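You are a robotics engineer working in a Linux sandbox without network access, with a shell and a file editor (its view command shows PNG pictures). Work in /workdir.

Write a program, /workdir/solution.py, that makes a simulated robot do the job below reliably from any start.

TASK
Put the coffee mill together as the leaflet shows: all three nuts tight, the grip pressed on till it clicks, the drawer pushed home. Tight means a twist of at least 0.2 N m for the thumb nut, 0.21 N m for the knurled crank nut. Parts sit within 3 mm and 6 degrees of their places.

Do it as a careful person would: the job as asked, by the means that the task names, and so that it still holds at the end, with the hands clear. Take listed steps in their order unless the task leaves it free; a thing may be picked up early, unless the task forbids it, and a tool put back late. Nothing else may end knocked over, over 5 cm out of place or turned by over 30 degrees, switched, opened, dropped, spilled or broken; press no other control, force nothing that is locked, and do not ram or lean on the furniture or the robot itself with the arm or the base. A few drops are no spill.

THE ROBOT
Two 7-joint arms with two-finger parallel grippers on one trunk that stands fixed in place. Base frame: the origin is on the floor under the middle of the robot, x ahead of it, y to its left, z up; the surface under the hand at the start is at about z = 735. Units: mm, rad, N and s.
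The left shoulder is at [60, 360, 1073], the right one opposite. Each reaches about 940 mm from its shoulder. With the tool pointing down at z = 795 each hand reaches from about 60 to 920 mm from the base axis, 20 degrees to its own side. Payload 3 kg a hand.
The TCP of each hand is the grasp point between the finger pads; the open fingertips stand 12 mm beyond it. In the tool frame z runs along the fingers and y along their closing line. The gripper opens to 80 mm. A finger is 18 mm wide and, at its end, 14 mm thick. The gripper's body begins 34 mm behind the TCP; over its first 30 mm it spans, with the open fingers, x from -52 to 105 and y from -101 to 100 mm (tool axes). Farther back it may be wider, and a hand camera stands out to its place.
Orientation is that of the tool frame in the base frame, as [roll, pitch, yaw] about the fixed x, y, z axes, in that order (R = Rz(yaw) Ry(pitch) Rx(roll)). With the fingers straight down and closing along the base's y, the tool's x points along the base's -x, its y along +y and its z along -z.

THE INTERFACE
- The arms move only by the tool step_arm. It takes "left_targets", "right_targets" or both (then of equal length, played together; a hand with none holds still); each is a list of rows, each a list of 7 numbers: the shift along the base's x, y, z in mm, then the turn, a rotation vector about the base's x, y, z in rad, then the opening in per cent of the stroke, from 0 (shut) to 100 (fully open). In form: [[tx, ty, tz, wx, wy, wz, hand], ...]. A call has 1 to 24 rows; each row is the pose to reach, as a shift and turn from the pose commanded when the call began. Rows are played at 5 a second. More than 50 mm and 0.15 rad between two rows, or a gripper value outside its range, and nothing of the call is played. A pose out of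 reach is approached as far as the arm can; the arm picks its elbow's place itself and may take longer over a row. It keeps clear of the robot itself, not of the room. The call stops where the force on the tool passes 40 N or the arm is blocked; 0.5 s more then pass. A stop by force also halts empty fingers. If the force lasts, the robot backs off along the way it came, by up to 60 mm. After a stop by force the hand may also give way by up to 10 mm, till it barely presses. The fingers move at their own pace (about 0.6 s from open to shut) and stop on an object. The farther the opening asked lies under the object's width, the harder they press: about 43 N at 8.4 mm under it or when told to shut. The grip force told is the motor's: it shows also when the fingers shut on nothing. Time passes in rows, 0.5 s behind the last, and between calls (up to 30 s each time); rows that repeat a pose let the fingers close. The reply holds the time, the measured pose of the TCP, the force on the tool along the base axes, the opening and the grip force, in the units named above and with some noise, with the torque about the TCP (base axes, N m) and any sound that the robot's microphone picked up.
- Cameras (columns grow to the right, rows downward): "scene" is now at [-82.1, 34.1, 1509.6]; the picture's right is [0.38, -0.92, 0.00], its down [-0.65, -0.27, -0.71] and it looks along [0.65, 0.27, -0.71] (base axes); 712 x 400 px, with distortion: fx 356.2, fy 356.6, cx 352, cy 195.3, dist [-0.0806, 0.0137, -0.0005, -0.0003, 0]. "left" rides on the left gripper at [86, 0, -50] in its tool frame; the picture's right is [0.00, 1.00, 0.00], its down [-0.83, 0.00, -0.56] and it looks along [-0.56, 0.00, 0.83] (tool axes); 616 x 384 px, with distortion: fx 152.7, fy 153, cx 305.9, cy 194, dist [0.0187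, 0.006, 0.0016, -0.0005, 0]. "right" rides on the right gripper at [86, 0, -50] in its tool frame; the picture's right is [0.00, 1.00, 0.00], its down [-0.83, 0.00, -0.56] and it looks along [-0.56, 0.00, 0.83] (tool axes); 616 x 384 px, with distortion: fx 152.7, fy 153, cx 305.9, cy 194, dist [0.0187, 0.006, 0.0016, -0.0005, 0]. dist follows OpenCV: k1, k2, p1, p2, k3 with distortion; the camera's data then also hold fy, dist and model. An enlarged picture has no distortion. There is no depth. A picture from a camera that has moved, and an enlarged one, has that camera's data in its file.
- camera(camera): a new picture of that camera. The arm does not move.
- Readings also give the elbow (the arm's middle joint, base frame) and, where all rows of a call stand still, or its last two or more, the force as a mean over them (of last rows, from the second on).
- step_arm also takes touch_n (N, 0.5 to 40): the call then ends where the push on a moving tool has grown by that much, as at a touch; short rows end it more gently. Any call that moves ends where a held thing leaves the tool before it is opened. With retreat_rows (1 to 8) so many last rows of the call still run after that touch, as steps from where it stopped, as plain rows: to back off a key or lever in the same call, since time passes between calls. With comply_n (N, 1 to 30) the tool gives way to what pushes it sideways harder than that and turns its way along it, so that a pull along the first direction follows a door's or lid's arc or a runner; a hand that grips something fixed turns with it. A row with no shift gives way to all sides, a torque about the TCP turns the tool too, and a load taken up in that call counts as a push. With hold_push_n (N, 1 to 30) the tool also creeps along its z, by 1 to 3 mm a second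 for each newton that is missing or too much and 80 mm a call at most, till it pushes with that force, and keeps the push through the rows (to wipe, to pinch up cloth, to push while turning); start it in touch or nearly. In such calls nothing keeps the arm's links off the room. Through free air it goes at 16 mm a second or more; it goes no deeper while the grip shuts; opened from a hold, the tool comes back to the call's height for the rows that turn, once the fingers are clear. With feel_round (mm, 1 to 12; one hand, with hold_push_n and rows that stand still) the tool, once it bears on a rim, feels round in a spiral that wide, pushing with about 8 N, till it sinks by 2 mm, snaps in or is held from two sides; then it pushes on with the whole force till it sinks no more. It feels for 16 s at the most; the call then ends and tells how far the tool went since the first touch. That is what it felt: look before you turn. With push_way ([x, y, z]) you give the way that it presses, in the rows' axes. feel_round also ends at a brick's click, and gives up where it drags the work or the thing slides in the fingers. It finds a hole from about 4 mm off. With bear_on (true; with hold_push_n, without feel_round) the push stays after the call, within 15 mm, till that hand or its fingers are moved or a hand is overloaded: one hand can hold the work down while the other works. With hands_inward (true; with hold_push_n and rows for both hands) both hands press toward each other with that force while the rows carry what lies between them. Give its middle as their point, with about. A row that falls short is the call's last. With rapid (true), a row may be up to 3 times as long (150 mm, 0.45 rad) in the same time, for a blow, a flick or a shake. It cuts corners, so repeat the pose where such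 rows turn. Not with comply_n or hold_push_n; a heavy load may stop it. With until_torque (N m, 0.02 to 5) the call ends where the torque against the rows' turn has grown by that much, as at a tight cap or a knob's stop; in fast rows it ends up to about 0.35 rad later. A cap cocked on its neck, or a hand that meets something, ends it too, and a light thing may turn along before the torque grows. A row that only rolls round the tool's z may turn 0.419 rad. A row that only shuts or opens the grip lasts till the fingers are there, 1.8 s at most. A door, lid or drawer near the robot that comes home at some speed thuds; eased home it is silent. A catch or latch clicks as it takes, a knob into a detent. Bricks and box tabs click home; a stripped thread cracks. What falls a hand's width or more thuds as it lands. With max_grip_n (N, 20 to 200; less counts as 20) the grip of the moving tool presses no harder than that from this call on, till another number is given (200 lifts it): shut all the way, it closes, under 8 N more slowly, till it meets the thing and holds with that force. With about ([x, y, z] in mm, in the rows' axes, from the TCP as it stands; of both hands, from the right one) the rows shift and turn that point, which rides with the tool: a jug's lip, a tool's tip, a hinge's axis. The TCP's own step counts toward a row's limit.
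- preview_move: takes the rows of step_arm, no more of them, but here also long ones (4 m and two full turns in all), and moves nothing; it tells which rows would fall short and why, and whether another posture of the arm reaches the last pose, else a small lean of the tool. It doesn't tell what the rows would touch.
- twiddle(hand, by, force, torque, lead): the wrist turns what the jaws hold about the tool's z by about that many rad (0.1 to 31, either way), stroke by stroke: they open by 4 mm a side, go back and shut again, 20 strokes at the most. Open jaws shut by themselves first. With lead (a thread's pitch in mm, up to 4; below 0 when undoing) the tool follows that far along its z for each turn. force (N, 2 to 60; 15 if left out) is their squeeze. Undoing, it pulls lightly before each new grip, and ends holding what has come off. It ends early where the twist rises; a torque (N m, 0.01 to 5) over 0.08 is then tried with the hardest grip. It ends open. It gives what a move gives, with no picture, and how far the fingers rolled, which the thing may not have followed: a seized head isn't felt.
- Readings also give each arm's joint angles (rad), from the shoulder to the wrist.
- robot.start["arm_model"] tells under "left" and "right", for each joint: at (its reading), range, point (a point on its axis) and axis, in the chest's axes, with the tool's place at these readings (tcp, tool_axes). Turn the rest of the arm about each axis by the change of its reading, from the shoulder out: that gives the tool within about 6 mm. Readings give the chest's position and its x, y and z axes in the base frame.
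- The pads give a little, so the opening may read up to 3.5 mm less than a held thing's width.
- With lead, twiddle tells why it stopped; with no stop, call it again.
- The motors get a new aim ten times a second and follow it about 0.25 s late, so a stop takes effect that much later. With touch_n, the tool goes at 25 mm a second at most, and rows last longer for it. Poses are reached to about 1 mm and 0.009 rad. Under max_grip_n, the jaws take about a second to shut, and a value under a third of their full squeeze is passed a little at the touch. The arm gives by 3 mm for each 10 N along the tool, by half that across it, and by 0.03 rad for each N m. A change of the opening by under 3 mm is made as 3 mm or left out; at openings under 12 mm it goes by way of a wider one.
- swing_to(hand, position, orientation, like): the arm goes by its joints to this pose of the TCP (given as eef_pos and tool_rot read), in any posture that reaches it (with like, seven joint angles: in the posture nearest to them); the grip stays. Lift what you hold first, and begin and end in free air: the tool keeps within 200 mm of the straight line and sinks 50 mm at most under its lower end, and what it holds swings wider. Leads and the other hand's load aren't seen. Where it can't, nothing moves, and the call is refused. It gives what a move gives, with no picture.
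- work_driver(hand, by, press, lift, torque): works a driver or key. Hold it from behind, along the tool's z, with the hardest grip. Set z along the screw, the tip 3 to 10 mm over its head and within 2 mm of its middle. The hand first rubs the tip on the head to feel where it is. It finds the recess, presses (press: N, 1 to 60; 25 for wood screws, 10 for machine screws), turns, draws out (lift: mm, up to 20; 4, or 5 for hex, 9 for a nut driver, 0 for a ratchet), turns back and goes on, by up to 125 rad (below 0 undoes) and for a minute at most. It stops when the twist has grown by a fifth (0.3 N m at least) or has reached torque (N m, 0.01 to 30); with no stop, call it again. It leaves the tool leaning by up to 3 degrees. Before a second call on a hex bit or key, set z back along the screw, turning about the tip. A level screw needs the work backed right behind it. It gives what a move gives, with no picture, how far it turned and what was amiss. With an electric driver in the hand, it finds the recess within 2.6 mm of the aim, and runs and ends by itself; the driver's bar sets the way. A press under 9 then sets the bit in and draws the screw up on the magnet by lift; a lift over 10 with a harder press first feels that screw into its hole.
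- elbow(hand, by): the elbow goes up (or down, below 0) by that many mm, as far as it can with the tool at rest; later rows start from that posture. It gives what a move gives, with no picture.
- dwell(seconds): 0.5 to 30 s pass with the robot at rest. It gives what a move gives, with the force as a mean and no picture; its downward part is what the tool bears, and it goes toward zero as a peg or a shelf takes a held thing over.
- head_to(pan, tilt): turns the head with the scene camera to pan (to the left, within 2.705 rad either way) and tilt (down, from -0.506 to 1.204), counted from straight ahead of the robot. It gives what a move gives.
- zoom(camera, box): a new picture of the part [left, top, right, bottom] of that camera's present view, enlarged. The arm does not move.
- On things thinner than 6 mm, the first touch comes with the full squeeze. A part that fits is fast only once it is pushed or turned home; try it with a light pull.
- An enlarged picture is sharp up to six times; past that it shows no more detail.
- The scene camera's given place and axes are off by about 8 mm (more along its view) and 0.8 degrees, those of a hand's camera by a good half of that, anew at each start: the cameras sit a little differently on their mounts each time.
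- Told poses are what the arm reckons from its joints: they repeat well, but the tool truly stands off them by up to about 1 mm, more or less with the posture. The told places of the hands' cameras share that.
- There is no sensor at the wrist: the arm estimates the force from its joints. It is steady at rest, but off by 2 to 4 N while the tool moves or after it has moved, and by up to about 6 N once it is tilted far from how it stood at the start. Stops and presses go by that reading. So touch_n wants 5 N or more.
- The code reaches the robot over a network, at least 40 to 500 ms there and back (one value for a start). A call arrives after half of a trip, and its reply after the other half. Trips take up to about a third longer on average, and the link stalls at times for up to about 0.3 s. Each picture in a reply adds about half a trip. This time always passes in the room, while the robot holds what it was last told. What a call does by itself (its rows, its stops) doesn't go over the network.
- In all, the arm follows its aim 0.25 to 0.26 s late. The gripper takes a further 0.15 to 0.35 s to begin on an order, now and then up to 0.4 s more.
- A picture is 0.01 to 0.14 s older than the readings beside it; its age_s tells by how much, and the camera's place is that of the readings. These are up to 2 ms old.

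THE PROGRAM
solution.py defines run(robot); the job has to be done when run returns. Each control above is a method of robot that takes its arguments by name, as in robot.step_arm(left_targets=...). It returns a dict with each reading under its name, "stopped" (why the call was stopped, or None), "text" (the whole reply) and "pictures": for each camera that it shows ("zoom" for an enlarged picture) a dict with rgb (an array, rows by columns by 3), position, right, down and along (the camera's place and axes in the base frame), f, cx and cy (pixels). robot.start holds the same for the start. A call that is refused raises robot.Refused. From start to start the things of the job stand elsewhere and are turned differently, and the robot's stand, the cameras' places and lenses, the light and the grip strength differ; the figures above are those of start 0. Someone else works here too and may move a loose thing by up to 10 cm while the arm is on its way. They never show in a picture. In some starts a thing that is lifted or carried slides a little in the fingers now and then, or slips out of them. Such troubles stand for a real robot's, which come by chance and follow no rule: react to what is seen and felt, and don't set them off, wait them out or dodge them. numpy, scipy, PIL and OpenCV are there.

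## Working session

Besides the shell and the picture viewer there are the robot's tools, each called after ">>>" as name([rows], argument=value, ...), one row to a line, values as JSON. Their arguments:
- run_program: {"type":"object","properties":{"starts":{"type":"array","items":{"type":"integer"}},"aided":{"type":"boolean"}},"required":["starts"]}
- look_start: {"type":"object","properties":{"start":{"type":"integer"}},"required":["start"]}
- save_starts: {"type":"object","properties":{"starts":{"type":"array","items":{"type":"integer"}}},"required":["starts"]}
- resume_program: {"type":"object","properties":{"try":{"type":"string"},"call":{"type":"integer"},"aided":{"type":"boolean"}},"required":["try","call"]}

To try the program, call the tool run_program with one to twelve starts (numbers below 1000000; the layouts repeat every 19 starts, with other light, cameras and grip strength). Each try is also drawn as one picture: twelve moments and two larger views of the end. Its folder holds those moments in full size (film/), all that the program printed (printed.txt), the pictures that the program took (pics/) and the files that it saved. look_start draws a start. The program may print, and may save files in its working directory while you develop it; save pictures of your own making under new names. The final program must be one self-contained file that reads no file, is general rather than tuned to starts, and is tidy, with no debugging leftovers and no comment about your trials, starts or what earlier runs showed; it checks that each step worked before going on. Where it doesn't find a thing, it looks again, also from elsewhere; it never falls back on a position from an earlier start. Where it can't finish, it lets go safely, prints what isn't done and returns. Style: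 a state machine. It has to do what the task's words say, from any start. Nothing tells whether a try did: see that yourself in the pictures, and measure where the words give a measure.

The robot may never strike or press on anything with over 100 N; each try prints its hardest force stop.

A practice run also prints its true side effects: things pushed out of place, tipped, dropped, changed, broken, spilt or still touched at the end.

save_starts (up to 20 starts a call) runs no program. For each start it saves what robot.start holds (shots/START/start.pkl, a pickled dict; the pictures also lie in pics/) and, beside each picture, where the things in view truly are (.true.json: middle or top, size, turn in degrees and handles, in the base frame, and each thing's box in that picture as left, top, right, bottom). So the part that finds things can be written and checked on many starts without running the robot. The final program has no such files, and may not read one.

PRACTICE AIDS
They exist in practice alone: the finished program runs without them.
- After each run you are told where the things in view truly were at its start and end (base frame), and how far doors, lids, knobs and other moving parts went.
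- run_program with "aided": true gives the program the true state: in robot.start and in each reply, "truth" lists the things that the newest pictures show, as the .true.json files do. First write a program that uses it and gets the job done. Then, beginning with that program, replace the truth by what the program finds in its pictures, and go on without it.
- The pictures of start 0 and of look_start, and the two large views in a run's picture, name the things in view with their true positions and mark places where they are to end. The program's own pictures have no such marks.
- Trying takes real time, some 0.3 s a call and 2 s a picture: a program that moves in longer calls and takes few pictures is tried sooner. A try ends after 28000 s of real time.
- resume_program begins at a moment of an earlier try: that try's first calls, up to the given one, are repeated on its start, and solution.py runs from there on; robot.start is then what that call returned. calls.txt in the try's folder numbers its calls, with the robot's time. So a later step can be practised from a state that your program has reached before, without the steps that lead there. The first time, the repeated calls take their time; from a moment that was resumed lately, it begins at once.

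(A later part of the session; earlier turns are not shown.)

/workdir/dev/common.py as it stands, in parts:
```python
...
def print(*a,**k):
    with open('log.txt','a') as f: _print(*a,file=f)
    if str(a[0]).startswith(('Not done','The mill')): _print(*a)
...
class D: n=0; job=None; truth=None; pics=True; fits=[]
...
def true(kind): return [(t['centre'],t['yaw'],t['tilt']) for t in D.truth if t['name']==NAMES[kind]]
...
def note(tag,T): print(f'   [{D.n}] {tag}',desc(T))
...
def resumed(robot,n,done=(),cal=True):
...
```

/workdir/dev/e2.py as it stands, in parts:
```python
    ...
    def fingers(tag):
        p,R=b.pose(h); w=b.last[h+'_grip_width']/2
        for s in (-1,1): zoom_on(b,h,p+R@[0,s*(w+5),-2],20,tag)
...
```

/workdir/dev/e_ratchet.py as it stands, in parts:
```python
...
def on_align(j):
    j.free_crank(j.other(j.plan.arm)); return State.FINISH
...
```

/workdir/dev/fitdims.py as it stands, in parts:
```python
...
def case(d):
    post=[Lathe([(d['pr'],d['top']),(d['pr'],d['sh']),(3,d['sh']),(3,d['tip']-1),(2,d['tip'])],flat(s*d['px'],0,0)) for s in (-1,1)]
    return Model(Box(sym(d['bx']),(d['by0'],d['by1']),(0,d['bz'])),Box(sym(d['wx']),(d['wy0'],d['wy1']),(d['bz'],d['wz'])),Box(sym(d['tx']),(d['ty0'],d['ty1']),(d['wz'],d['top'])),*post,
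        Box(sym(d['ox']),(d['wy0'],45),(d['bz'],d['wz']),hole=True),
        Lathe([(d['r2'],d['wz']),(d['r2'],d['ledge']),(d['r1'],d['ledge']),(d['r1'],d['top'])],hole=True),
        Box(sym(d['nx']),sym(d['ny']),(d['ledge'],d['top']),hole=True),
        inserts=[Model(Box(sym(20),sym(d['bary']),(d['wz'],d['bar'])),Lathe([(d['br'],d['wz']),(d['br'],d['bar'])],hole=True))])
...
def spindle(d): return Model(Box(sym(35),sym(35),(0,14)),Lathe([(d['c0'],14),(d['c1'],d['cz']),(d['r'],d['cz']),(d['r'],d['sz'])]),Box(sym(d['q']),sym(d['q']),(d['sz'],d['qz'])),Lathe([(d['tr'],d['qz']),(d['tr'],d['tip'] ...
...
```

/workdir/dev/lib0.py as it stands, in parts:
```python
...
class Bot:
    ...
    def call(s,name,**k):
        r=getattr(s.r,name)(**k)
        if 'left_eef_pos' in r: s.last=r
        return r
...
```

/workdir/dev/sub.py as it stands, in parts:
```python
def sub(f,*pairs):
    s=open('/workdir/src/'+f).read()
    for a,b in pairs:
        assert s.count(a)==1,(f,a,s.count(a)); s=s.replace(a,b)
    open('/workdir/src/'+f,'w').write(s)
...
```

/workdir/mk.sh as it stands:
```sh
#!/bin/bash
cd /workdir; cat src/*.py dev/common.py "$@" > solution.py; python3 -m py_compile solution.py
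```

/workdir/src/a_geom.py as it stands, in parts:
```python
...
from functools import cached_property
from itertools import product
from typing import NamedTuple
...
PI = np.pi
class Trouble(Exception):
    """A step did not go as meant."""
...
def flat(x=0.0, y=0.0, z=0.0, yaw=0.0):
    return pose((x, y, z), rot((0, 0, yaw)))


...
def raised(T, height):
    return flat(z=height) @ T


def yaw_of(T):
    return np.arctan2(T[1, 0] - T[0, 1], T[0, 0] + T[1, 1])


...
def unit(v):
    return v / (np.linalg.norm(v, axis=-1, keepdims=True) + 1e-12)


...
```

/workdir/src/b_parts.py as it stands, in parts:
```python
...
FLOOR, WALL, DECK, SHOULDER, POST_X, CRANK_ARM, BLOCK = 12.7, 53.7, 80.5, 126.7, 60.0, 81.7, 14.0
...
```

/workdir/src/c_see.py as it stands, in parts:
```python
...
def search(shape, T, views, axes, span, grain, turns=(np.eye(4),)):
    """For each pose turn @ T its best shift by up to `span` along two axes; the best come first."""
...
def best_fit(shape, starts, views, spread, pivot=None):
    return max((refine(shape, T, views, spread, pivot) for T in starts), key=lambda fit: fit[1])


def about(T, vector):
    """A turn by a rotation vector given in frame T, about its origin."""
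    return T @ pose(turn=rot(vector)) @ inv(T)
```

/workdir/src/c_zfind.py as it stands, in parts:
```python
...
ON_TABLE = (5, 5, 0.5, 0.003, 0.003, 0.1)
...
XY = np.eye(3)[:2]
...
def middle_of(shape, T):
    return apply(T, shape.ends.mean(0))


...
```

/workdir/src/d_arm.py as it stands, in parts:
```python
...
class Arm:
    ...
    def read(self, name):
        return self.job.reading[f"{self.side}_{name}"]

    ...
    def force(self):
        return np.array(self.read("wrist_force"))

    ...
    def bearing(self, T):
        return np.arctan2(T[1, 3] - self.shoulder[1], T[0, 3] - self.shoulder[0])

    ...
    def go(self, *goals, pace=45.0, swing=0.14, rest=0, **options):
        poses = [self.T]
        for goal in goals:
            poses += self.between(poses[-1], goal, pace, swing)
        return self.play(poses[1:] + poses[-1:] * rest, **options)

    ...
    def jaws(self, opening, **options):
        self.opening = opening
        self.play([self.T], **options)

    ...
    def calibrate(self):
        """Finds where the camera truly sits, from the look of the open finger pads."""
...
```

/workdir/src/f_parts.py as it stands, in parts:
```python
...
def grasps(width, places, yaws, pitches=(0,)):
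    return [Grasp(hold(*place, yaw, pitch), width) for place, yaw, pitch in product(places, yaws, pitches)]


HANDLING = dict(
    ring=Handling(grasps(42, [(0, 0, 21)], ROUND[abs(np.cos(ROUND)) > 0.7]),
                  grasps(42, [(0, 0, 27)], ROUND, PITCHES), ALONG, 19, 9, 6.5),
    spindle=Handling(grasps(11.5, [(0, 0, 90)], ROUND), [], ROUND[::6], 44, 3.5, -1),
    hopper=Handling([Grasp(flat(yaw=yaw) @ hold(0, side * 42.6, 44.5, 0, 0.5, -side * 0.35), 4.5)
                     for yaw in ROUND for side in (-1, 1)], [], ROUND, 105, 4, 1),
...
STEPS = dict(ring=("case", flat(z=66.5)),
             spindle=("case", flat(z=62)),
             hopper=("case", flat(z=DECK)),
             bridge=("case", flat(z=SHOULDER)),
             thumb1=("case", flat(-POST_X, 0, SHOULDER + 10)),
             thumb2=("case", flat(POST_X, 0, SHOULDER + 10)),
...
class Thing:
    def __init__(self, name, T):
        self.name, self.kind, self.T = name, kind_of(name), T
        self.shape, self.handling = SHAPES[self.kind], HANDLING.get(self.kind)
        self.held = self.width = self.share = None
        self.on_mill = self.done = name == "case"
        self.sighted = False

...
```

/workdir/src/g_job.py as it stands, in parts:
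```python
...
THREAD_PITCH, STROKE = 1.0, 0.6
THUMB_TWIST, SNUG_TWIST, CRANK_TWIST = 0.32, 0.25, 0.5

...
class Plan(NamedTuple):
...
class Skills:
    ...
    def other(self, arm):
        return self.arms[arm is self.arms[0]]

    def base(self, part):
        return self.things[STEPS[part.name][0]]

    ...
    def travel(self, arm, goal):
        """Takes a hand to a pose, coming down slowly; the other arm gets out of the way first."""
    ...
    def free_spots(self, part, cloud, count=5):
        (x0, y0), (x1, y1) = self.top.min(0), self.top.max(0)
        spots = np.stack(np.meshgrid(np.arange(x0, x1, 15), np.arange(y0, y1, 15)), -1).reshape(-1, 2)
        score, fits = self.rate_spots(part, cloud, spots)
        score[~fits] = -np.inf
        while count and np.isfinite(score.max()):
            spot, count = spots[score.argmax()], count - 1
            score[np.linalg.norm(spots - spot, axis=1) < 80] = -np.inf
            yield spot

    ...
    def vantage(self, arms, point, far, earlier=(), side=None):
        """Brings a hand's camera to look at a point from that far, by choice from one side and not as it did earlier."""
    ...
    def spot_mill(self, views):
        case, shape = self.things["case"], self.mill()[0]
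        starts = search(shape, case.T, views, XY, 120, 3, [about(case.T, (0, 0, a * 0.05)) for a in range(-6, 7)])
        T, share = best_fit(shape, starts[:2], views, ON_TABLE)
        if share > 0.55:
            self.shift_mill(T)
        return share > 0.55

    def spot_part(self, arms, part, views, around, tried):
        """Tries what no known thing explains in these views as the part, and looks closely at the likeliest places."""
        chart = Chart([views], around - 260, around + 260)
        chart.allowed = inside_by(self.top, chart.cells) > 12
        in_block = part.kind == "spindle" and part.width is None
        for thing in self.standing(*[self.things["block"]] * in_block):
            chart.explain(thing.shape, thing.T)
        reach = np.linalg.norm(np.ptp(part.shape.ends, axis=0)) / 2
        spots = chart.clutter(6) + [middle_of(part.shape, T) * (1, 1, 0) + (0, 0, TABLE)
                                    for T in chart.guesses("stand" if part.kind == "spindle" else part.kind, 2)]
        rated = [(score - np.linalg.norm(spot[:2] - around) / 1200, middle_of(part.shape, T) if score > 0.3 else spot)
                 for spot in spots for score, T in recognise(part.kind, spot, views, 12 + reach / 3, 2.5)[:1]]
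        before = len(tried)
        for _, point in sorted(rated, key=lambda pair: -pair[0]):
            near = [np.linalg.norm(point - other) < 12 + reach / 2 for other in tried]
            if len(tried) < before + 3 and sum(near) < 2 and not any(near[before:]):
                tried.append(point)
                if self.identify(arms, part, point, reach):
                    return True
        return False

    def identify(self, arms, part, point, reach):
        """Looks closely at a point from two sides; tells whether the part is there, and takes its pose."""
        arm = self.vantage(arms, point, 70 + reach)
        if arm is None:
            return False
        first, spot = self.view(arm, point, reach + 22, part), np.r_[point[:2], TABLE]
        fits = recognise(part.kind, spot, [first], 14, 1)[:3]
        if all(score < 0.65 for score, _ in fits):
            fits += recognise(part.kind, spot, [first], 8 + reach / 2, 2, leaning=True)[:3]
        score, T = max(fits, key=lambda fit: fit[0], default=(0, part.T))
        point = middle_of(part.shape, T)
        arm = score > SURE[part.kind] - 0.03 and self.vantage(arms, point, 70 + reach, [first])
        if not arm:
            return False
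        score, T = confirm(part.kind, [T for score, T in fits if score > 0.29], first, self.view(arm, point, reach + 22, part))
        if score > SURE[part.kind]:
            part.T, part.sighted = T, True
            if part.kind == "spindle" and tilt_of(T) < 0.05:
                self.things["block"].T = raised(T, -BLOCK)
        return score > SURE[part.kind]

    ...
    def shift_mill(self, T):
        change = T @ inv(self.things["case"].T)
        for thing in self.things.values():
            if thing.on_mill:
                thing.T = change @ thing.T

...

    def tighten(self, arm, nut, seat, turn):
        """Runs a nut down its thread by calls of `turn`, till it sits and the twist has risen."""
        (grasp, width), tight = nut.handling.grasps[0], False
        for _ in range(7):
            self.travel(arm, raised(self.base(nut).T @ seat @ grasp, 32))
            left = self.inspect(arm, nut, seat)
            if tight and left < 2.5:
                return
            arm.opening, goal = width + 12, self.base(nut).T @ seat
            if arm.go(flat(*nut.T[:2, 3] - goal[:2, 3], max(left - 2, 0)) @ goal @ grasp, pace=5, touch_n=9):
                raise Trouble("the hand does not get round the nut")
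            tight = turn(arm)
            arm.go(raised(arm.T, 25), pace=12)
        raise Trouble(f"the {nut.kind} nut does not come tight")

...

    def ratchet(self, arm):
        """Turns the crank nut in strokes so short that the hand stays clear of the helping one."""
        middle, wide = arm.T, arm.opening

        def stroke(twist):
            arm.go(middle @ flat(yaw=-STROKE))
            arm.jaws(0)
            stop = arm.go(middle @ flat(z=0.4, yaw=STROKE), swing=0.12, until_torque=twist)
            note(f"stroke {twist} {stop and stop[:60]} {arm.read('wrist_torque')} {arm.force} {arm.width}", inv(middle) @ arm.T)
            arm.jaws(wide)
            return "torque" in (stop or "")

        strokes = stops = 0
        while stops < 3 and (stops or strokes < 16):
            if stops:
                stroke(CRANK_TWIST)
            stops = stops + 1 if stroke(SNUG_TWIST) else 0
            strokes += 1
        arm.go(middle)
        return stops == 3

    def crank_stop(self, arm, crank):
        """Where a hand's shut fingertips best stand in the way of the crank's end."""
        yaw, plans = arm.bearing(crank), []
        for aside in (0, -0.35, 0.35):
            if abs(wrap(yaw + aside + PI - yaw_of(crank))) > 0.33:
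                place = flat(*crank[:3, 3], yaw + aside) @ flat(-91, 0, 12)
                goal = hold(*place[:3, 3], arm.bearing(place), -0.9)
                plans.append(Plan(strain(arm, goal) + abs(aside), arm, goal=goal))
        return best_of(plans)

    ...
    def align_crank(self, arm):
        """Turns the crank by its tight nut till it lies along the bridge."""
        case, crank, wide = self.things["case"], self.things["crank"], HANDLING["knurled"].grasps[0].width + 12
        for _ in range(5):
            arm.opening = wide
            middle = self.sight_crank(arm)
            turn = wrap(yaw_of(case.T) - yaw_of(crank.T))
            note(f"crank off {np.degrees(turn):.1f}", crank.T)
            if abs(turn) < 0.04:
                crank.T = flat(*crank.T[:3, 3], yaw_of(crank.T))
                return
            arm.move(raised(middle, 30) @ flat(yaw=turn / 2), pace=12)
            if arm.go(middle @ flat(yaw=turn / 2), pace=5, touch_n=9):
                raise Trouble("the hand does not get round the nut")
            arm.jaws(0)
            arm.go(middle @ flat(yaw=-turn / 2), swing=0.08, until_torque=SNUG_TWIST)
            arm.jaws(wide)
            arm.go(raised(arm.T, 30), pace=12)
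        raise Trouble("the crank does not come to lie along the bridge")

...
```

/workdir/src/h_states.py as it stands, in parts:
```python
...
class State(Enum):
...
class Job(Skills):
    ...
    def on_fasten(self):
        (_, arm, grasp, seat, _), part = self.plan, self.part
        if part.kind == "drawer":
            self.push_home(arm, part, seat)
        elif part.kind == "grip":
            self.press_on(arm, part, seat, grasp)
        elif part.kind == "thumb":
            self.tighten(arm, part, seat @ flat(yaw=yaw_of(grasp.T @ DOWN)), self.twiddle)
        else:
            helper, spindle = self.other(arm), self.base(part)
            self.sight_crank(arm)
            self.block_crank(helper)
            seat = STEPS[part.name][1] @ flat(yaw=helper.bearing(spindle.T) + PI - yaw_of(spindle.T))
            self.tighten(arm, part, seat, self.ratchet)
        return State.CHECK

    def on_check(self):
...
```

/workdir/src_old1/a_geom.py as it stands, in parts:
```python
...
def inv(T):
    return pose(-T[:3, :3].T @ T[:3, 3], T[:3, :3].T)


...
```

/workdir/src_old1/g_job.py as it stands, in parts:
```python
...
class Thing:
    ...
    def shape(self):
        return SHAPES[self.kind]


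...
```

```bash
cd /workdir && cat src/c_zfind.py; grep -n -E ">>>|!|SPOT|fetch:|fit:|search:" runs/053_start28/log.txt | cut -c1-230 | sed -n 8,24p;  grep -n -E ">>>|!|SPOT|fetch:|fit:|search:" runs/053_start43/log.txt | cut -c1-230 | sed -n 8,22p
```

```text
# ---------------------------------------------------------------- finding things on the table

# The heights of each thing's level edges, and the angle after which it looks the same again.
LEVELS = dict(leaflet=(0, 88), case=(DECK,), drawer=(37.5,), hopper=(45,), bridge=(10,), stand=(BLOCK,),
              crank=(10,), ring=(27,), thumb=(BLOCK,), grip=(24.6,), knurled=(16,))
PERIODS = dict(leaflet=2 * PI, case=PI, drawer=2 * PI, bridge=PI, stand=PI / 2, crank=2 * PI, ring=PI, spindle=PI / 2)
# Bounds on how much lighter, redder and yellower than the table round it a small part looks (logarithms).
TINTS = dict(thumb=((-1.4, -0.15, 0.02), (0.3, 0.24, 3)), knurled=((-5, -1, -1), (-0.4, 0.1, 0.18)),
             grip=((-1.3, 0.08, 0.18), (-0.1, 0.6, 0.8)), ring=((-5, -1, -1), (-0.2, 0.2, 0.25)),
             bridge=((-5, -1, -1), (-0.15, 0.05, 0.06)), crank=((-5, -1, -1), (1, 0.18, 0.25)))
# The likeness in two views from which on a part counts as recognised.
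SURE = dict(ring=0.38, spindle=0.33, hopper=0.5, bridge=0.52, thumb=0.42, crank=0.37, knurled=0.4, grip=0.42, drawer=0.45)
# The tilt at which a round part lies on its side.
LYING = dict(ring=PI / 2, spindle=1.65, hopper=1.15, thumb=PI / 2, knurled=PI / 2, grip=1.33)
# The faces, by the ways they point, on which any other part may come to lie.
FACES = dict(bridge=((0, 1, 0),), crank=((0, 1, 0), (0, -1, 0), (0, 0, 1)), drawer=((1, 0, 0), (-1, 0, 0), (0, 1, 0), (0, 0, 1)))
ON_TABLE = (5, 5, 0.5, 0.003, 0.003, 0.1)
TIPPED = (5, 5, 0.7, 0.04, 0.04, 0.1)
LEANING = (5, 5, 1.5, 0.15, 0.15, 0.15)
CAMERA_PLAY = (0.25, 0.25, 0.25, 0.001, 0.001, 0.001)
XY = np.eye(3)[:2]


def kind_of(name):
    return name.rstrip("12")


def heading_of(T):
    return np.arctan2(T[1, 0], T[0, 0])


def tipped(T):
    return tilt_of(T) > 0.6


def grounded(shape, T, level=0.0):
    return raised(T, level - apply(T, shape.skin)[:, 2].min())


def middle_of(shape, T):
    return apply(T, shape.ends.mean(0))


def spins(kind, T):
    """The turns to try for a part whose round body does not show its heading."""
    return [about(T, (0, 0, a)) for a in np.arange(0, PERIODS[kind] if kind in ("ring", "spindle") else 0.01, 0.1)]


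def settle(shape, T, views, reaches=(8, 5, 4, 3, 2.5)):
    """Refines the pose of a thing that rests on something level."""
    return refine(shape, T, views, TIPPED if tipped(T) else ON_TABLE, pose(middle_of(shape, T)), reaches)


class Chart:
    """Pictures laid together on level planes over a rectangle of the table; `stations` groups them by viewpoint."""

    CELL = 2.0

    def __init__(self, stations, low, high):
        self.stations, self.views, self.fields = stations, sum(stations, []), {}
        self.cells = np.dstack(np.meshgrid(*[np.arange(a, b, self.CELL) for a, b in zip(low, high)], [TABLE]))
        self.allowed = np.ones(self.cells.shape[:2], bool)

    def table_top(self):
        """The corners of the table's top, as far as it is seen: it lies between the sharpest steps in lightness."""
        light = np.max([sample(view.image, view.project(self.cells)).sum(2) for view in self.views], 0)
        dim, ends = 0.4 * np.median(light), []
        light[light == 0] = dim
        for strip, places in ((light.T, self.cells[0, :, 0]), (light[:, :light.shape[1] // 2], self.cells[:, 0, 1])):
            profile = np.pad(np.percentile(strip, 70, 1), 3, constant_values=dim)
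            steps, half = profile[6:] - profile[:-6], len(places) // 2
            ends.append((places[steps[:half].argmax()] + 10, places[half + steps[half:].argmin()] - 10))
        return np.array(list(product(*ends)))[[0, 1, 3, 2]]

    def explain(self, shape, T):
        """Takes a known thing out of the pictures, and its place out of the search."""
        self.fields = {}
        self.allowed &= inside_by(cv2.convexHull(apply(T, shape.skin)[:, :2].astype(np.float32))[:, 0], self.cells) < -5
        for view in self.views:
            view.blinds.append((shape, T))

    def field(self, level):
        if level not in self.fields:
            size = 2 * np.array(self.cells.shape[1::-1])
            total, count = np.zeros((*size[::-1], 2), np.float32), np.full((*size[::-1], 1), 1e-3, np.float32)
            corner = self.cells[0, 0] + (-self.CELL / 4, -self.CELL / 4, level)
            plane = np.array([(self.CELL / 2, 0, 0, 0), (0, self.CELL / 2, 0, 0), (*corner, 1)]).T
            for view in self.views:
                image = cv2.warpPerspective(np.dstack([view.rgb, view.unhidden()]), view.matrix @ plane, size,
                                            flags=cv2.INTER_LINEAR | cv2.WARP_INVERSE_MAP)
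                seen = cv2.erode(image[..., 3], np.ones((9, 9)))
                x, y, w, h = cv2.boundingRect(seen)
                part = np.s_[y:y + h, x:x + w]
                if w:
                    total[part] += edge_field(image[part][..., :3], 1.4) * seen[part][..., None]
                    count[part] += seen[part][..., None]
            self.fields[level] = cv2.resize(cv2.GaussianBlur(total / count, (0, 0), 1.2), size // 2, interpolation=cv2.INTER_AREA)
        return self.fields[level]

    def match(self, edges, level):
        """For each cell, how well the edges at one level of a part that stands there agree with the pictures."""
        edges = edges[abs(edges[:, 2] - level) < 2.3]
        spots = np.round(edges[:, :2] / self.CELL).astype(int)
        half = abs(spots).max(0)
        stencil = np.zeros((*(2 * half[::-1] + 1), 2), np.float32)
        np.add.at(stencil, tuple((spots + half).T[::-1]), -doubled(edges[:, 3:5]) / len(edges))
        return sum(cv2.filter2D(self.field(level)[..., k], -1, stencil[..., k], borderType=cv2.BORDER_CONSTANT) for k in (0, 1))

    def peaks(self, score, apart, count):
        score, found = np.where(self.allowed, score, 0), []
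        while len(found) < count and score.max() > 0:
            found.append(np.unravel_index(score.argmax(), score.shape))
            score[np.linalg.norm(self.cells - self.cells[found[-1]], axis=2) < apart] = 0
        return found

    def clutter(self, count):
        """The places with the most edges that no known thing explains."""
        density = cv2.GaussianBlur(np.linalg.norm(self.field(8), axis=2) * self.allowed, (0, 0), 5)
        return [self.cells[at] for at in self.peaks(density - 0.07, 35, count)]

    def guesses(self, kind, count):
        """The likeliest poses of an upright thing."""
        shape = SHAPES[kind]
        edges = shape.outline(np.array([0, 0, 1e4]), 1.0)
        edges = edges[abs(edges[:, 5]) < 0.1]
        yaws = np.arange(0, 1e-3 if kind == "ring" else PERIODS.get(kind, 1e-3), 3.6 / abs(shape.ends[:, :2]).max())
        best, turn = np.zeros((2, *self.allowed.shape))
        for yaw in yaws[np.sin(yaws) < -0.6] if kind == "leaflet" else yaws:
            score = np.prod([self.match(carry(flat(yaw=yaw), edges), level).clip(0) for level in LEVELS[kind]], 0)
            turn, best = np.where(score > best, yaw, turn), np.maximum(best, score)
        return [flat(*self.cells[at], turn[at]) for at in self.peaks(best, min(6 + 0.6 * shape.ends[1, 0], 30), count)]

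    def fit(self, kind, T):
        """The likeness and the pose of an upright thing near a guess, from the station that shows it best."""
        shape, fits = SHAPES[kind], [(0.0, T)]
        turns = spins(kind, T)
        if kind == "leaflet":
            T = search(shape, T, self.views, T[:3, :2].T * [[1], [0.1]], 110, 3)[0]
        for station in self.stations:
            views = [view for view in station if view.inside(view.project(apply(T, shape.skin))).mean() > 0.1]
            if views:
                found = settle(shape, search(shape, T, views, XY, 8, 1, turns)[0], views, (4, 3, 2.5))[0]
                fits.append((likeness(shape, found, views) * tinted(kind, found, views), found))
        return max(fits, key=lambda fit: fit[0])

    def find(self, names, count, spots=()):
        """The names and poses of upright things, also tried at these spots; the best fits take their places first."""
        names, found = list(names), []
        fits = [(*self.fit(kind, T), kind) for kind in dict.fromkeys(map(kind_of, names))
                for T in self.guesses(kind, count) + [flat(*spot) for spot in spots]]
        for score, T, kind in sorted(fits, key=lambda fit: -fit[0]):
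            name = next((name for name in names if kind_of(name) == kind), None)
            free = self.allowed.flat[np.linalg.norm(self.cells - middle_of(SHAPES[kind], T), axis=2).argmin()]
            if name and free and score > (0.33 if kind == "leaflet" else 0.5):
                note(f"find {kind} {score:.2f} True", T)
                names.remove(name)
                found.append((name, T))
                self.explain(SHAPES[kind], T)
        return found


def likeness(shape, T, views):
    """The mean agreement of a thing's outline with the pictures' edges; a mere glimpse counts for less."""
    total, count = 0, len(shape.outline(apply(inv(T), views[0].T[:3, 3]), 2.0))
    seen = 0
    for view in views:
        E = view.outline(shape, T, 2.0)
        if len(E):
            total, seen = total + agreement(view, carry(T, E), np.zeros((1, 3)), 1)[0], seen + len(E)
    return total / max(seen, 0.7 * count)


def laid_on(shape, down):
    """The turn in which a thing comes to rest if it is set down with this direction of it pointing down."""
    planes = ConvexHull(shape.skin - shape.skin.mean(0)).equations
    for _ in range(20):
        down = planes[(planes[:, :3] @ down / -planes[:, 3]).argmax(), :3]
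    return rot(unit(np.cross(down, (1e-6, 0, -1))) * np.arccos(np.clip(-down[2], -1, 1)))


def resting_poses(kind, leaning=False):
    """The ways in which a part may rest by itself, or lean on something, with its middle over the origin."""
    shape = SHAPES[kind]
    if leaning and kind in LYING:
        tilts = (0.25, 0.45, 0.7, 1.0, 1.3, 1.5, 1.8) if kind == "spindle" else (0.4, 0.8, 1.2, 1.9, 2.3, 2.7)
        turns = [rot((0, tilt, 0)) for tilt in tilts]
    elif leaning:
        turns = [rot(side * axis) for side in (-1, 1) for axis in np.diag((0.4, 0.22, 0))[:2]]
    elif kind in LYING:
        rolls = PI / 2 + np.linspace(-0.7, 0.7, 5) if kind == "ring" else [0]
        turns = [rot((0, LYING[kind], 0)) @ rot((0, 0, roll)) for roll in rolls] + [np.eye(3), rot((PI, 0, 0))] * (kind != "spindle")
    else:
        turns = [np.eye(3)] + [laid_on(shape, face) for face in FACES[kind]]
    poses = [grounded(shape, pose(turn=turn) @ pose(-shape.ends.mean(0))) for turn in turns]
    return poses + [flat(z=BLOCK)] * (kind == "spindle" and not leaning)


def recognise(kind, spot, views, span, grain, leaning=False):
    """The likeness and the pose of a part near a spot, for each way it may rest or lean there; the best come first."""
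    shape, fits = SHAPES[kind], []
    views = [view for view in views if view.inside(view.project(spot), -20)]
    for rest in resting_poses(kind, leaning) if views else ():
        period = 2 * PI if abs(rest[2, 2]) < 0.999 else PERIODS.get(kind, 1e-3)
        step = min(1.5 * grain / abs(apply(rest, shape.skin)[:, :2]).max(), 0.25)
        turns = [about(flat(*spot), (0, 0, yaw)) for yaw in np.arange(0, period, step)]
        for start in search(shape, flat(*spot) @ rest, views, XY, span, grain, turns)[:2]:
            T = refine(shape, start, views, LEANING, pose(middle_of(shape, start)))[0] if leaning else settle(shape, start, views)[0]
            fits.append((likeness(shape, T, views) * tinted(kind, T, views), T))
            note(f"recognise {kind} {fits[-1][0]:.2f} {likeness(shape, T, views):.2f} {tint(kind, T, views)} lean {np.degrees(tilt_of(T)):.0f}", T)
    return sorted(fits, key=lambda fit: -fit[0])


def confirm(kind, guesses, first, second):
    """The likeness and the pose of the guess from one view that a view from another side bears out best."""
    shape, views, fits = SHAPES[kind], [first, second], []
    for T in guesses:
        ray = unit(first.T[:3, 3] - middle_of(shape, T))
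        start = search(shape, pose(7 * ray) @ T, [second], (ray, 0 * ray), 12, 1)[0]
        free = refine(shape, start, views, (3, 3, 3, 0.15, 0.15, 0.15), pose(middle_of(shape, start)))[0]
        sunk = max(0, TABLE - 2 - apply(free, shape.skin)[:, 2].min())
        level = [flat(*middle_of(shape, free)[:2], TABLE, heading_of(free) - heading_of(rest)) @ rest
                 for rest in resting_poses(kind) if abs(rest[2, 2]) > 0.97 and abs(T[2, 2]) > 0.9]
        lying = [(settle(shape, grounded(shape, free, TABLE), views)[0], 0.05)] if sunk and tipped(free) else []
        for found, doubt in [(free, 0.05 + sunk / 15)] + lying + [(settle(shape, rest, views)[0], 0) for rest in level]:
            alone = [refine(shape, found, [view], CAMERA_PLAY, reaches=(6, 3))[0] for view in views]
            fits.append((min(likeness(shape, seen, [view]) for seen, view in zip(alone, views)) - doubt, found))
            note(f"confirm {kind} {fits[-1][0]:.2f} {doubt} lean {np.degrees(tilt_of(found)):.0f}", found)
    return max(fits, key=lambda fit: (fit[0] - 0.25) * sum(len(view.outline(shape, fit[1], 1.0)) for view in views))


def facing(case, stations):
    """The case's pose, turned round if its label and the drawer's opening prove to lie on its other side."""
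    lines = [((x, -WALL, 15), (x, -WALL, 47)) for x in (-29.6, 29.6)] + [((x, -WALL, FLOOR), (x, -30, FLOOR)) for x in (-29.6, 29.6)]
    lines += [((-30, -57.8, z), (30, -57.8, z)) for z in (60, 73)] + [((x, -57.8, 60), (x, -57.8, 73)) for x in (-30, 30)]
    shape, marks, vote = SHAPES["case"], np.vstack([segment(*line, 1.5) for line in lines]), 0
    for views in stations:
        square = unit(apply(inv(case), views[0].T[:3, 3]) - (0, 0, 45))[1]
        T, share = settle(shape, search(shape, case @ flat(yaw=PI * (square > 0)), views, XY, 8, 1)[0], views)
        E = carry(T, marks[~shape.hides(marks[:, :3] - (0, 0.3, 0), apply(inv(T), views[0].T[:3, 3]))])
        for view in views if share > 0.5 and abs(square) > 0.35 else ():
            seen = E[view.inside(view.project(E[:, :3]))]
            if len(seen):
                vote -= square * (agreement(view, seen, np.zeros((1, 3)), 1)[0] - 0.22 * len(seen))
    if abs(vote) < 6:
        raise Trouble("the case's front cannot be told from its back")
    return case if vote > 0 else case @ flat(yaw=PI)


def colour(P, views):
    """The median colour of the pictures at these points, as logarithms of lightness, redness and yellowness."""
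    pixels = np.vstack([np.ones((1, 3))] + [sample(view.image, view.project(P)[None])[0][view.inside(view.project(P))] for view in views])
    red, green, blue = np.log(pixels + 5).T
    return np.median([(red + green + blue) / 3, red - green, green - blue], 1)


def tint(kind, T, views):
    shape = SHAPES[kind]
    middle = middle_of(shape, T)
    ring = [(*middle[:2] + 42 * rot((0, 0, a))[0, :2], apply(T, shape.skin)[:, 2].min()) for a in np.arange(0, 2 * PI, 0.1)]
    return colour(middle + 0.8 * (apply(T, shape.skin) - middle), views) - colour(np.array(ring), views)


def tinted(kind, T, views):
    """Whether what lies at a pose has the colour of that part."""
    if kind not in TINTS:
        return True
    low, high = TINTS[kind]
    found = tint(kind, T, views)
    return bool((found > low).all() and (found < high).all())


def inside_by(corners, P):
    """How far points lie inside a convex polygon."""
    along = unit(np.roll(corners, -1, 0) - corners)
    inward = np.c_[-along[:, 1], along[:, 0]]
    inward *= np.sign(((corners.mean(0) - corners) * inward).sum(1))[:, None]
    return (P[..., :2] @ inward.T - (corners * inward).sum(1)).min(-1)
36:>>> on_search ring t 63.4 w 67.1 call 36
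37:   SPOT 41 ring [574.97 611.82] TRUE [([506.0, 590.0, 748.0], -98.0, 0)]
327:   SPOTTED True [505.8  590.97 735.69] yaw 81.94 tilt [ 0.02 -0.04] [505.8  590.96 749.19]
328:>>> PLAN ring 3.2 left True [ 0.  0. 21.] yaw -30.00 tilt [0. 0.]
329:>>> on_fetch ring t 120.1 w 79.9 call 46
336:>>> on_fit ring t 140.0 w 40.6 call 57
344:>>> on_check ring t 154.1 w 49.6 call 66
349:>>> PLAN spindle 0.0 left True [ 0.  0. 90.] yaw -90.00 tilt [0. 0.]
350:>>> on_fetch spindle t 154.1 w 49.6 call 68
355:fetch: the spindle has left the fingers
356:>>> on_recover spindle t 166.8 w 4.9 call 76
357:>>> on_search spindle t 170.2 w 14.8 call 78
358:   SPOT 83 spindle [662.22 551.76] TRUE [([662.0, 551.0, 804.0], -100.0, 0)]
573:   SPOTTED False [662.04 551.69 778.07] yaw 85.31 tilt [0.19 0.1 ] [662.22 551.76 833.17]
574:   SPOT 103 spindle [662.22 551.76] TRUE [([662.0, 551.0, 804.0], -100.0, 0)]
760:   SPOTTED False [662.04 551.69 778.07] yaw 85.31 tilt [0.19 0.1 ] [662.22 551.76 833.17]
761:   SPOT 119 spindle [662.22 551.76] TRUE [([662.0, 551.0, 804.0], -103.0, 0)]
58:>>> on_check ring t 105.3 w 49.6 call 62
63:>>> PLAN spindle 0.0 left True [ 0.  0. 90.] yaw -120.00 tilt [0. 0.]
64:>>> on_fetch spindle t 105.3 w 49.6 call 64
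69:fetch: the spindle has left the fingers
70:>>> on_recover spindle t 117.5 w 4.9 call 72
71:>>> on_search spindle t 121.0 w 14.8 call 74
72:   SPOT 79 spindle [595.69 521.62] TRUE [([595.0, 522.0, 804.0], -93.0, 0)]
275:   SPOTTED False [595.49 521.86 777.73] yaw 85.20 tilt [ 0.22 -0.24] [595.69 521.62 832.83]
276:   SPOT 98 spindle [595.69 521.62] TRUE [([595.0, 522.0, 804.0], -93.0, 0)]
394:   ! 107 step_arm ["stopped in row 5 (left hand): TOUCH"]
395:search: the left arm did not arrive (stopped in row 5 (left hand): the force on the tool changed by as much as was asked; the commanded pose now lies on the row's line, as far along as the tool got)
396:>>> on_recover spindle t 325.9 w 79.5 call 107
397:>>> on_search spindle t 328.8 w 79.8 call 109
398:   SPOT 114 spindle [595.69 521.62] TRUE [([595.0, 522.0, 804.0], -93.0, 0)]
609:   SPOTTED False [595.49 521.86 777.73] yaw 85.20 tilt [ 0.22 -0.24] [595.69 521.62 832.83]
```

```bash
cd /workdir && cat dev/sub.py && head -30 src/a_geom.py && python3 - <<'E'
exec(open('dev/sub.py').read())
s=open('src/g_job.py').read()
old=s[s.index('    def ratchet(self, arm):'):s.index('    def crank_stop(')]
new='''    def stroke(self, arm, middle):
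        """Turns the crank nut by one stroke, so short that the hand stays clear of the helping one, which feels the twist.

        Where the nut goes stiffly, the steps are small and the load is eased between them, so that the crank does not jam.
        Returns the greatest twist, and whether the nut refused to follow the fingers."""
        helper, wide = self.other(arm), arm.opening
        lever = CRANK_LEVER * unit(np.cross((helper.T - middle)[:3, 3], (0, 0, 1)))
        arm.go(middle @ flat(yaw=-STROKE))
        arm.jaws(0)
        idle, narrowest, twists, left, refused = helper.force, arm.width, [], 2 * STROKE, False
        while left > 0.05 and not refused:
            if abs(arm.width - HANDLING["knurled"].grasps[0].width) > 2.5:
                raise Trouble("the crank nut is not between the fingers")
            stiff = max(twists, default=0) > STIFF_TWIST
            step = min(left, 0.2 if stiff or not twists else 0.5)
            stop = arm.go(*[arm.T @ flat(yaw=-0.15)] * 3 * int(stiff), arm.T @ flat(z=THREAD_PITCH * step / (2 * PI), yaw=step), swing=0.12)
            twists.append((helper.force - idle) @ lever)
            left, narrowest = left - step, min(narrowest, arm.width)
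            rides_over_knurl = arm.width > narrowest + 0.45
            refused = bool(stop) or rides_over_knurl or twists[-1] > HARDEST_TWIST or np.linalg.norm(arm.force[:2]) > 13
            note(f"step {step:.2f} H {twists[-1]:.2f} M {arm.read('wrist_torque')[2]} w {arm.width} F {arm.force} {refused}", inv(middle) @ arm.T)
        arm.jaws(wide)
        return max(twists), refused

    def ratchet(self, refusals, arm):
        """Turns the crank nut up to its next stiff stroke; it is tight once it has refused several hard strokes in a row."""
        middle = arm.T
        for _ in range(12):
            twist, refused = self.stroke(arm, middle)
            refusals.append(refused and twist > CRANK_TWIST)
            if refused or twist > STIFF_TWIST:
                break
        arm.go(middle)
        return sum(refusals[-4:]) == 4

'''
sub('g_job.py',(old,new),
 ('''THUMB_TWIST, SNUG_TWIST, CRANK_TWIST = 0.32, 0.25, 0.5''','''STIFF_TWIST, CRANK_TWIST, THUMB_TWIST, HARDEST_TWIST = 0.13, 0.28, 0.32, 0.55
CRANK_LEVER = 0.085     # m from the spindle to where the helping hand stops the crank'''),
 ('until_torque=SNUG_TWIST)\n            arm.jaws(wide)\n            arm.go(raised','until_torque=CRANK_TWIST)\n            arm.jaws(wide)\n            arm.go(raised'),
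 ('''    def tighten(self, arm, nut, seat, turn):
        """Runs a nut down its thread by calls of `turn`, till it sits and the twist has risen."""''','''    def tighten(self, arm, nut, seat, turn, rounds):
        """Runs a nut down its thread by calls of `turn`, with a look before each, till it sits and is tight."""'''),
 ('''        for _ in range(7):
            self.travel(arm, raised(self.base(nut)''','''        for _ in range(rounds):
            self.travel(arm, raised(self.base(nut)'''),
 ('''        for _ in range(5):
            arm.opening = wide''','''        for near in (0.02, 0.02, 0.025, 0.03, 0.04, 0.04, 0.04):
            arm.opening = wide'''),
 ('if abs(turn) < 0.04:','if abs(turn) < near:'),
 ('''        starts = search(shape, case.T, views, XY, 120, 3, [about(case.T, (0, 0, a * 0.05)) for a in range(-6, 7)])
        T, share = best_fit(shape, starts[:2], views, ON_TABLE)
        if share > 0.55:
            self.shift_mill(T)
        return share > 0.55
''','''        for most in (6, 30):
            starts = search(shape, case.T, views, XY, 120, 3, [about(case.T, (0, 0, a * 0.05)) for a in range(-most, most + 1)])
            T, share = best_fit(shape, starts[:2], views, ON_TABLE)
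            if share > 0.55:
                self.shift_mill(T)
                return True
        return False
'''),
 ('''        (x0, y0), (x1, y1) = self.top.min(0), self.top.max(0)
        spots = [thing.middle[:2]] * 3''','''        if thing.kind == "spindle" and self.identify(arms, thing, middle_of(thing.shape, raised(self.things["block"].T, BLOCK))):
            return True
        (x0, y0), (x1, y1) = self.top.min(0), self.top.max(0)
        spots = [thing.middle[:2]] * 3'''),
 ('''        reach = np.linalg.norm(np.ptp(part.shape.ends, axis=0)) / 2
''',''),
 ('views, 12 + reach / 3, 2.5)','views, 12 + part.radius / 3, 2.5)'),
 ('< 12 + reach / 2 for other','< 12 + part.radius / 2 for other'),
 ('self.identify(arms, part, point, reach):\n','self.identify(arms, part, point):\n'),
 ('def identify(self, arms, part, point, reach):','def identify(self, arms, part, point):'),
 ('''        arm = self.vantage(arms, point, 70 + reach)
''','''        reach = part.radius
        arm = self.vantage(arms, point, 70 + reach)
'''))
sub('f_parts.py',('''        self.held = self.width = self.share = None
''','''        self.radius = np.linalg.norm(np.ptp(self.shape.ends, axis=0)) / 2
        self.held = self.width = self.share = None
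'''))
sub('h_states.py',('self.twiddle)','self.twiddle, 7)'),('seat, self.ratchet)','seat, partial(self.ratchet, []), 28)'))
sub('a_geom.py',('from itertools import','from functools import partial\nfrom itertools import'))
E
grep -n "def search" -A32 src/c_see.py; cat src/e_plan.py; grep -n -E "spot_mill|search:|on_search" runs/053_start33/log.txt runs/053_start36/log.txt | head; ls runs/053_start36/v*.pkl runs/053_start33/v*.pkl | head -20
```

```text
def sub(f,*pairs):
    s=open('/workdir/src/'+f).read()
    for a,b in pairs:
        assert s.count(a)==1,(f,a,s.count(a)); s=s.replace(a,b)
    open('/workdir/src/'+f,'w').write(s)
def between(f,a,b):
    s=open('/workdir/src/'+f).read(); i=s.index(a); return s[i:s.index(b,i)]
"""Puts the coffee mill together in the leaflet's order.

The parts are found and measured by fitting their outlines to the hand cameras' pictures. A state machine
(`Job`, at the end) fetches, fits, fastens and checks one part after the other, and looks again for any
part that was moved or has left the fingers. Lengths are in mm, poses are 4 x 4 matrices in the base frame.
"""
from contextlib import suppress
from enum import Enum, auto
from functools import cached_property
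from itertools import product
from typing import NamedTuple

import cv2
import numpy as np
from numpy.linalg import inv
from scipy.spatial import ConvexHull, cKDTree
from scipy.spatial.transform import Rotation

PI = np.pi


class Trouble(Exception):
    """A step did not go as meant."""


# ---------------------------------------------------------------- poses

def rot(vector):
    return Rotation.from_rotvec(vector).as_matrix()

153:def search(shape, T, views, axes, span, grain, turns=(np.eye(4),)):
154-    """For each pose turn @ T its best shift by up to `span` along two axes; the best come first."""
155-    steps = np.arange(-span, span + grain / 2, grain)
156-    shifts = np.stack(np.meshgrid(steps, steps), -1).reshape(-1, 2) @ np.asarray(axes, float)
157-    found = []
158-    for turn in turns:
159-        place, total, count = turn @ T, np.zeros(len(shifts)), 0
160-        for view in views:
161-            E = carry(place, view.outline(shape, place, 2.5 * grain))
162-            if len(E):
163-                total += agreement(view, E, shifts, grain * view.scale(place[:3, 3]))
164-                count += len(E)
165-        found.append((total.max() / (count + 5), pose(shifts[total.argmax()]) @ place))
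166-    return [place for _, place in sorted(found, key=lambda pair: -pair[0])]
167-
168-
169-def best_fit(shape, starts, views, spread, pivot=None):
170-    return max((refine(shape, T, views, spread, pivot) for T in starts), key=lambda fit: fit[1])
171-
172-
173-def about(T, vector):
174-    """A turn by a rotation vector given in frame T, about its origin."""
175-    return T @ pose(turn=rot(vector)) @ inv(T)


# ---------------------------------------------------------------- room for the hand

def to_segment(P, a, b):
    along = np.clip((P - a) @ (b - a) / ((b - a) @ (b - a)), 0, 1)
    return np.linalg.norm(P - a - along[:, None] * (b - a), axis=1)


def over_table(T, opening):
    return T[2, 3] - TABLE + min((piece.ends * T[2, :3]).min(0).sum() for piece in hand_shape(opening).pieces)


def fingertips(T, way):
    """The point of the shut fingertips that leads when they move that way."""
    corners = apply(T, corners_of(Box(8.5, 12, (0, 11.5))))
    return corners[corners @ way > (corners @ way).max() - 1].mean(0)


def gaps(arm, T, opening, cloud, load=None):
    """The least distance from each piece of the hand, the arm and its load to the points and the table."""
    elbow, wrist = arm.posture(T)[:2]
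    pieces = hand_shape(opening).pieces
    local = apply(inv(T), cloud)
    near = local[(abs(local - (25, 0, -75)) < (115, 135, 120)).all(1)]
    found = [piece.distance(near).min(initial=50) for piece in pieces]
    found.append(over_table(T, opening))
    high = cloud[cloud[:, 2] > min(wrist[2], T[2, 3] + 100) - 90]
    for a, b in ((apply(T, (0, 0, -170)), apply(T, (0, 0, -230))), (apply(T, (0, 0, -WRIST_BACK)), wrist), (wrist, elbow)):
        found.append(to_segment(high, a, b).min(initial=200) - 62)
    if load is not None:
        found.append(Box(*SHAPES[load.kind].ends.T).distance(apply(inv(load.held), local)).min(initial=50))
    return np.array(found)


def strain(arm, T):
    """How awkward a pose is for the arm; infinite when it is out of reach."""
    _, _, spare, roll, twist = arm.posture(T)
    if spare < 6 or abs(twist) > TWIST_RANGE - 0.15 - 0.25 * roll or roll > 1.25 or spare > 490:
        return np.inf
    missed = sum(2 + 6 * (abs(T - other)[:3, :3].max() < 0.3) for other in arm.missed if np.linalg.norm((T - other)[:2, 3]) < 60)
    return (max(0, 50 - spare) / 22) ** 2 + (twist / 2.6) ** 4 + (roll / 0.9) ** 2 + missed


def trouble_at(arm, T, opening, cloud, least, rises=(0, 45, 100)):
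    """The cost of coming down to a pose: strain and tight places."""
    cost = max(strain(arm, raised(T, rise)) for rise in (0, rises[-1]))
    if np.isfinite(cost):
        room = np.min([gaps(arm, raised(T, rise), opening, cloud) for rise in rises], 0)
        if np.delete(room, -4).min() < least or room[-4] < 0.5:
            return np.inf
        cost += (np.maximum(0, 1 - room / 14) ** 2).sum() * 3
    return cost


def route(arm, goal, cloud):
    """The ends of a straight way from over the tool to over a pose, at the lowest height that is clear."""
    start = arm.T
    lowest = min(TABLE + 175, np.inf if np.linalg.norm((goal - start)[:2, 3]) > 100 else start[2, 3])
    for height in np.arange(max(goal[2, 3], lowest), TABLE + 440, 20):
        A, B = arm.over(start, height), arm.over(goal, height)
        room = [gaps(arm, T, max(arm.opening, arm.width), cloud, arm.load).min()
                for T in [A] + arm.between(A, B, 20, 0.15)]
        if min(room) >= min(22, max(6, min(room[0], room[-1]) - 1)):
            return A, B
    raise Trouble("no clear way for the arm")
runs/053_start33/log.txt:32:>>> on_search ring t 68.5 w 67.0 call 32
runs/053_start33/log.txt:465:>>> on_search thumb2 t 588.2 w 51.2 call 201
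runs/053_start33/log.txt:812:>>> on_search knurled t 1810.3 w 51.5 call 882
runs/053_start33/log.txt:844:>>> on_search knurled t 2360.9 w 51.0 call 1229
runs/053_start33/log.txt:875:>>> on_search knurled t 2931.6 w 51.0 call 1577
runs/053_start36/log.txt:76:>>> on_search hopper t 132.9 w 30.4 call 76
runs/053_start36/log.txt:387:>>> on_search knurled t 1378.8 w 50.9 call 722
runs/053_start36/log.txt:434:>>> on_search knurled t 1976.3 w 50.6 call 1088
runs/053_start36/log.txt:455:search: the case is not to be found
runs/053_start33/v034.pkl
runs/053_start33/v035.pkl
runs/053_start33/v036.pkl
runs/053_start33/v037.pkl
runs/053_start33/v1234.pkl
runs/053_start33/v1235.pkl
runs/053_start33/v1236.pkl
runs/053_start33/v1237.pkl
runs/053_start33/v1581.pkl
runs/053_start33/v1582.pkl
runs/053_start33/v1583.pkl
runs/053_start33/v1584.pkl
runs/053_start33/v203.pkl
runs/053_start33/v204.pkl
runs/053_start33/v205.pkl
runs/053_start33/v206.pkl
runs/053_start33/v886.pkl
runs/053_start33/v887.pkl
runs/053_start33/v888.pkl
runs/053_start33/v889.pkl
```

```bash
cd /workdir && cat > dev/e_r2.py <<'E'
def run(robot):
    j=resumed(robot,46,('ring','spindle','hopper','bridge','thumb1','thumb2','crank'),cal=False)
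    arm,helper=sorted(j.arms,key=lambda a:-a.width)
    j.things['helper']=Thing('helper',helper.T)
    arm.go(arm.T@flat(yaw=-STROKE)); arm.go(raised(arm.T,90),pace=12); print(arm.calibrate())
    part=j.part=j.things['knurled']; spindle=j.base(part); part.T=spindle.T@STEPS['knurled'][1]
    seat=STEPS[part.name][1]@flat(yaw=helper.bearing(spindle.T)+PI-yaw_of(spindle.T))
    j.plan=Plan(0,arm,part.handling.grasps[0],seat); j.unfinished=State.FASTEN
    j.tighten(arm,part,seat,partial(j.ratchet,[]),28)
    j.on_check(); j.on_align()
    sp=Thing('spindle',np.eye(4)); print('EMPTY BLOCK',j.identify([arm],sp,middle_of(sp.shape,raised(j.things['block'].T,BLOCK))))
E
cat > dev/e_truth.py <<'E'
_stroke=Job.stroke
def stroke(j,arm,middle):
    r=_stroke(j,arm,middle)
    if r[1] or r[0]>STIFF_TWIST:
        j.call('zoom',camera=arm.side,box=[200.,100.,420.,330.])
        y={k:(true(k) or [(0,0,0)])[0] for k in('case','spindle','crank','knurled')}
        print('STROKE',f'{r[0]:.2f}',r[1],'nut-spindle',(y['knurled'][1]-y['spindle'][1])%360,y)
    else: print('STROKE',f'{r[0]:.2f}')
    return r
Job.stroke=stroke
D.pics=False
E
./mk.sh dev/trace.py dev/e_truth.py dev/e_r2.py
```

```text
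(no output)
```

>>> resume_program(try="053_start46", call=717, aided=true)

```text
start 46: the program ran to its end; ended at 1817 s after 150 calls; force stops 0; side effects: none; picture: runs/056_start46/film.png
truly, at the start (base frame, mm): coffee mill case middle [483.0, 439.0, 808.0], turned 2.0 degrees; ring burr middle [442.0, 641.0, 748.0], turned 166.0 degrees; burr spindle middle [554.0, 575.0, 804.0], turned -64.0 degrees; brass mill hopper middle [699.0, 640.0, 757.0], turned -15.0 degrees; bearing bridge middle [461.0, 805.0, 740.0], turned -30.0 degrees; mill crank middle [456.0, 57.0, 748.0], turned 82.0 degrees; wooden mill drawer middle [709.0, 310.0, 754.0], turned 43.0 degrees; thumb nut middle [705.0, 477.0, 742.0], turned -146.0 degrees; thumb nut middle [520.0, 88.0, 742.0], turned -140.0 degrees; knurled crank nut middle [419.0, 186.0, 745.0], turned -142.0 degrees; crank grip middle [530.0, -54.0, 752.0], turned 2.0 degrees; spindle block middle [554.0, 575.0, 742.0], turned -64.0 degrees; table up button middle [345.0, -10.0, 692.0], slid to -0.0 (shut 0.0, open 2.0); table down button middle [345.0, -53.0, 692.0], slid to -0.0 (shut 0.0, open 2.0); sit-stand table top middle [696.0, 395.0, 688.0], slid to -0.0 (shut 0.0, open 400.0)
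truly, at the end (base frame, mm): coffee mill case middle [483.0, 438.0, 808.0], turned 2.0 degrees; ring burr middle [483.0, 438.0, 814.0], turned -178.0 degrees; burr spindle middle [483.0, 438.0, 852.0], turned -99.0 degrees; brass mill hopper middle [482.0, 437.0, 837.0], turned -74.0 degrees; bearing bridge middle [483.0, 438.0, 866.0], turned 2.0 degrees; mill crank middle [523.0, 439.0, 904.0], turned 2.0 degrees; wooden mill drawer middle [709.0, 310.0, 754.0], turned 43.0 degrees; thumb nut middle [423.0, 436.0, 878.0], turned -157.0 degrees; thumb nut middle [543.0, 441.0, 878.0], turned -146.0 degrees; knurled crank nut middle [484.0, 438.0, 913.0], turned 75.0 degrees; crank grip middle [530.0, -54.0, 752.0], turned 2.0 degrees; spindle block middle [554.0, 575.0, 742.0], turned -64.0 degrees; sit-stand table top middle [696.0, 395.0, 688.0], slid to -0.0 (shut 0.0, open 400.0); coffee mill leaflet middle [929.0, 642.0, 868.0], turned -90.0 degrees
truly, parts that move: table up button slides from 0 (shut) to 2 (open) mm: -0 at the start, -0 to -0 on the way, -0 at the end; table down button slides from 0 (shut) to 2 (open) mm: -0 at the start, -0 to -0 on the way, -0 at the end; sit-stand table top slides from 0 (shut) to 400 (open) mm: -0 at the start, -0 to -0 on the way, -0 at the end
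```

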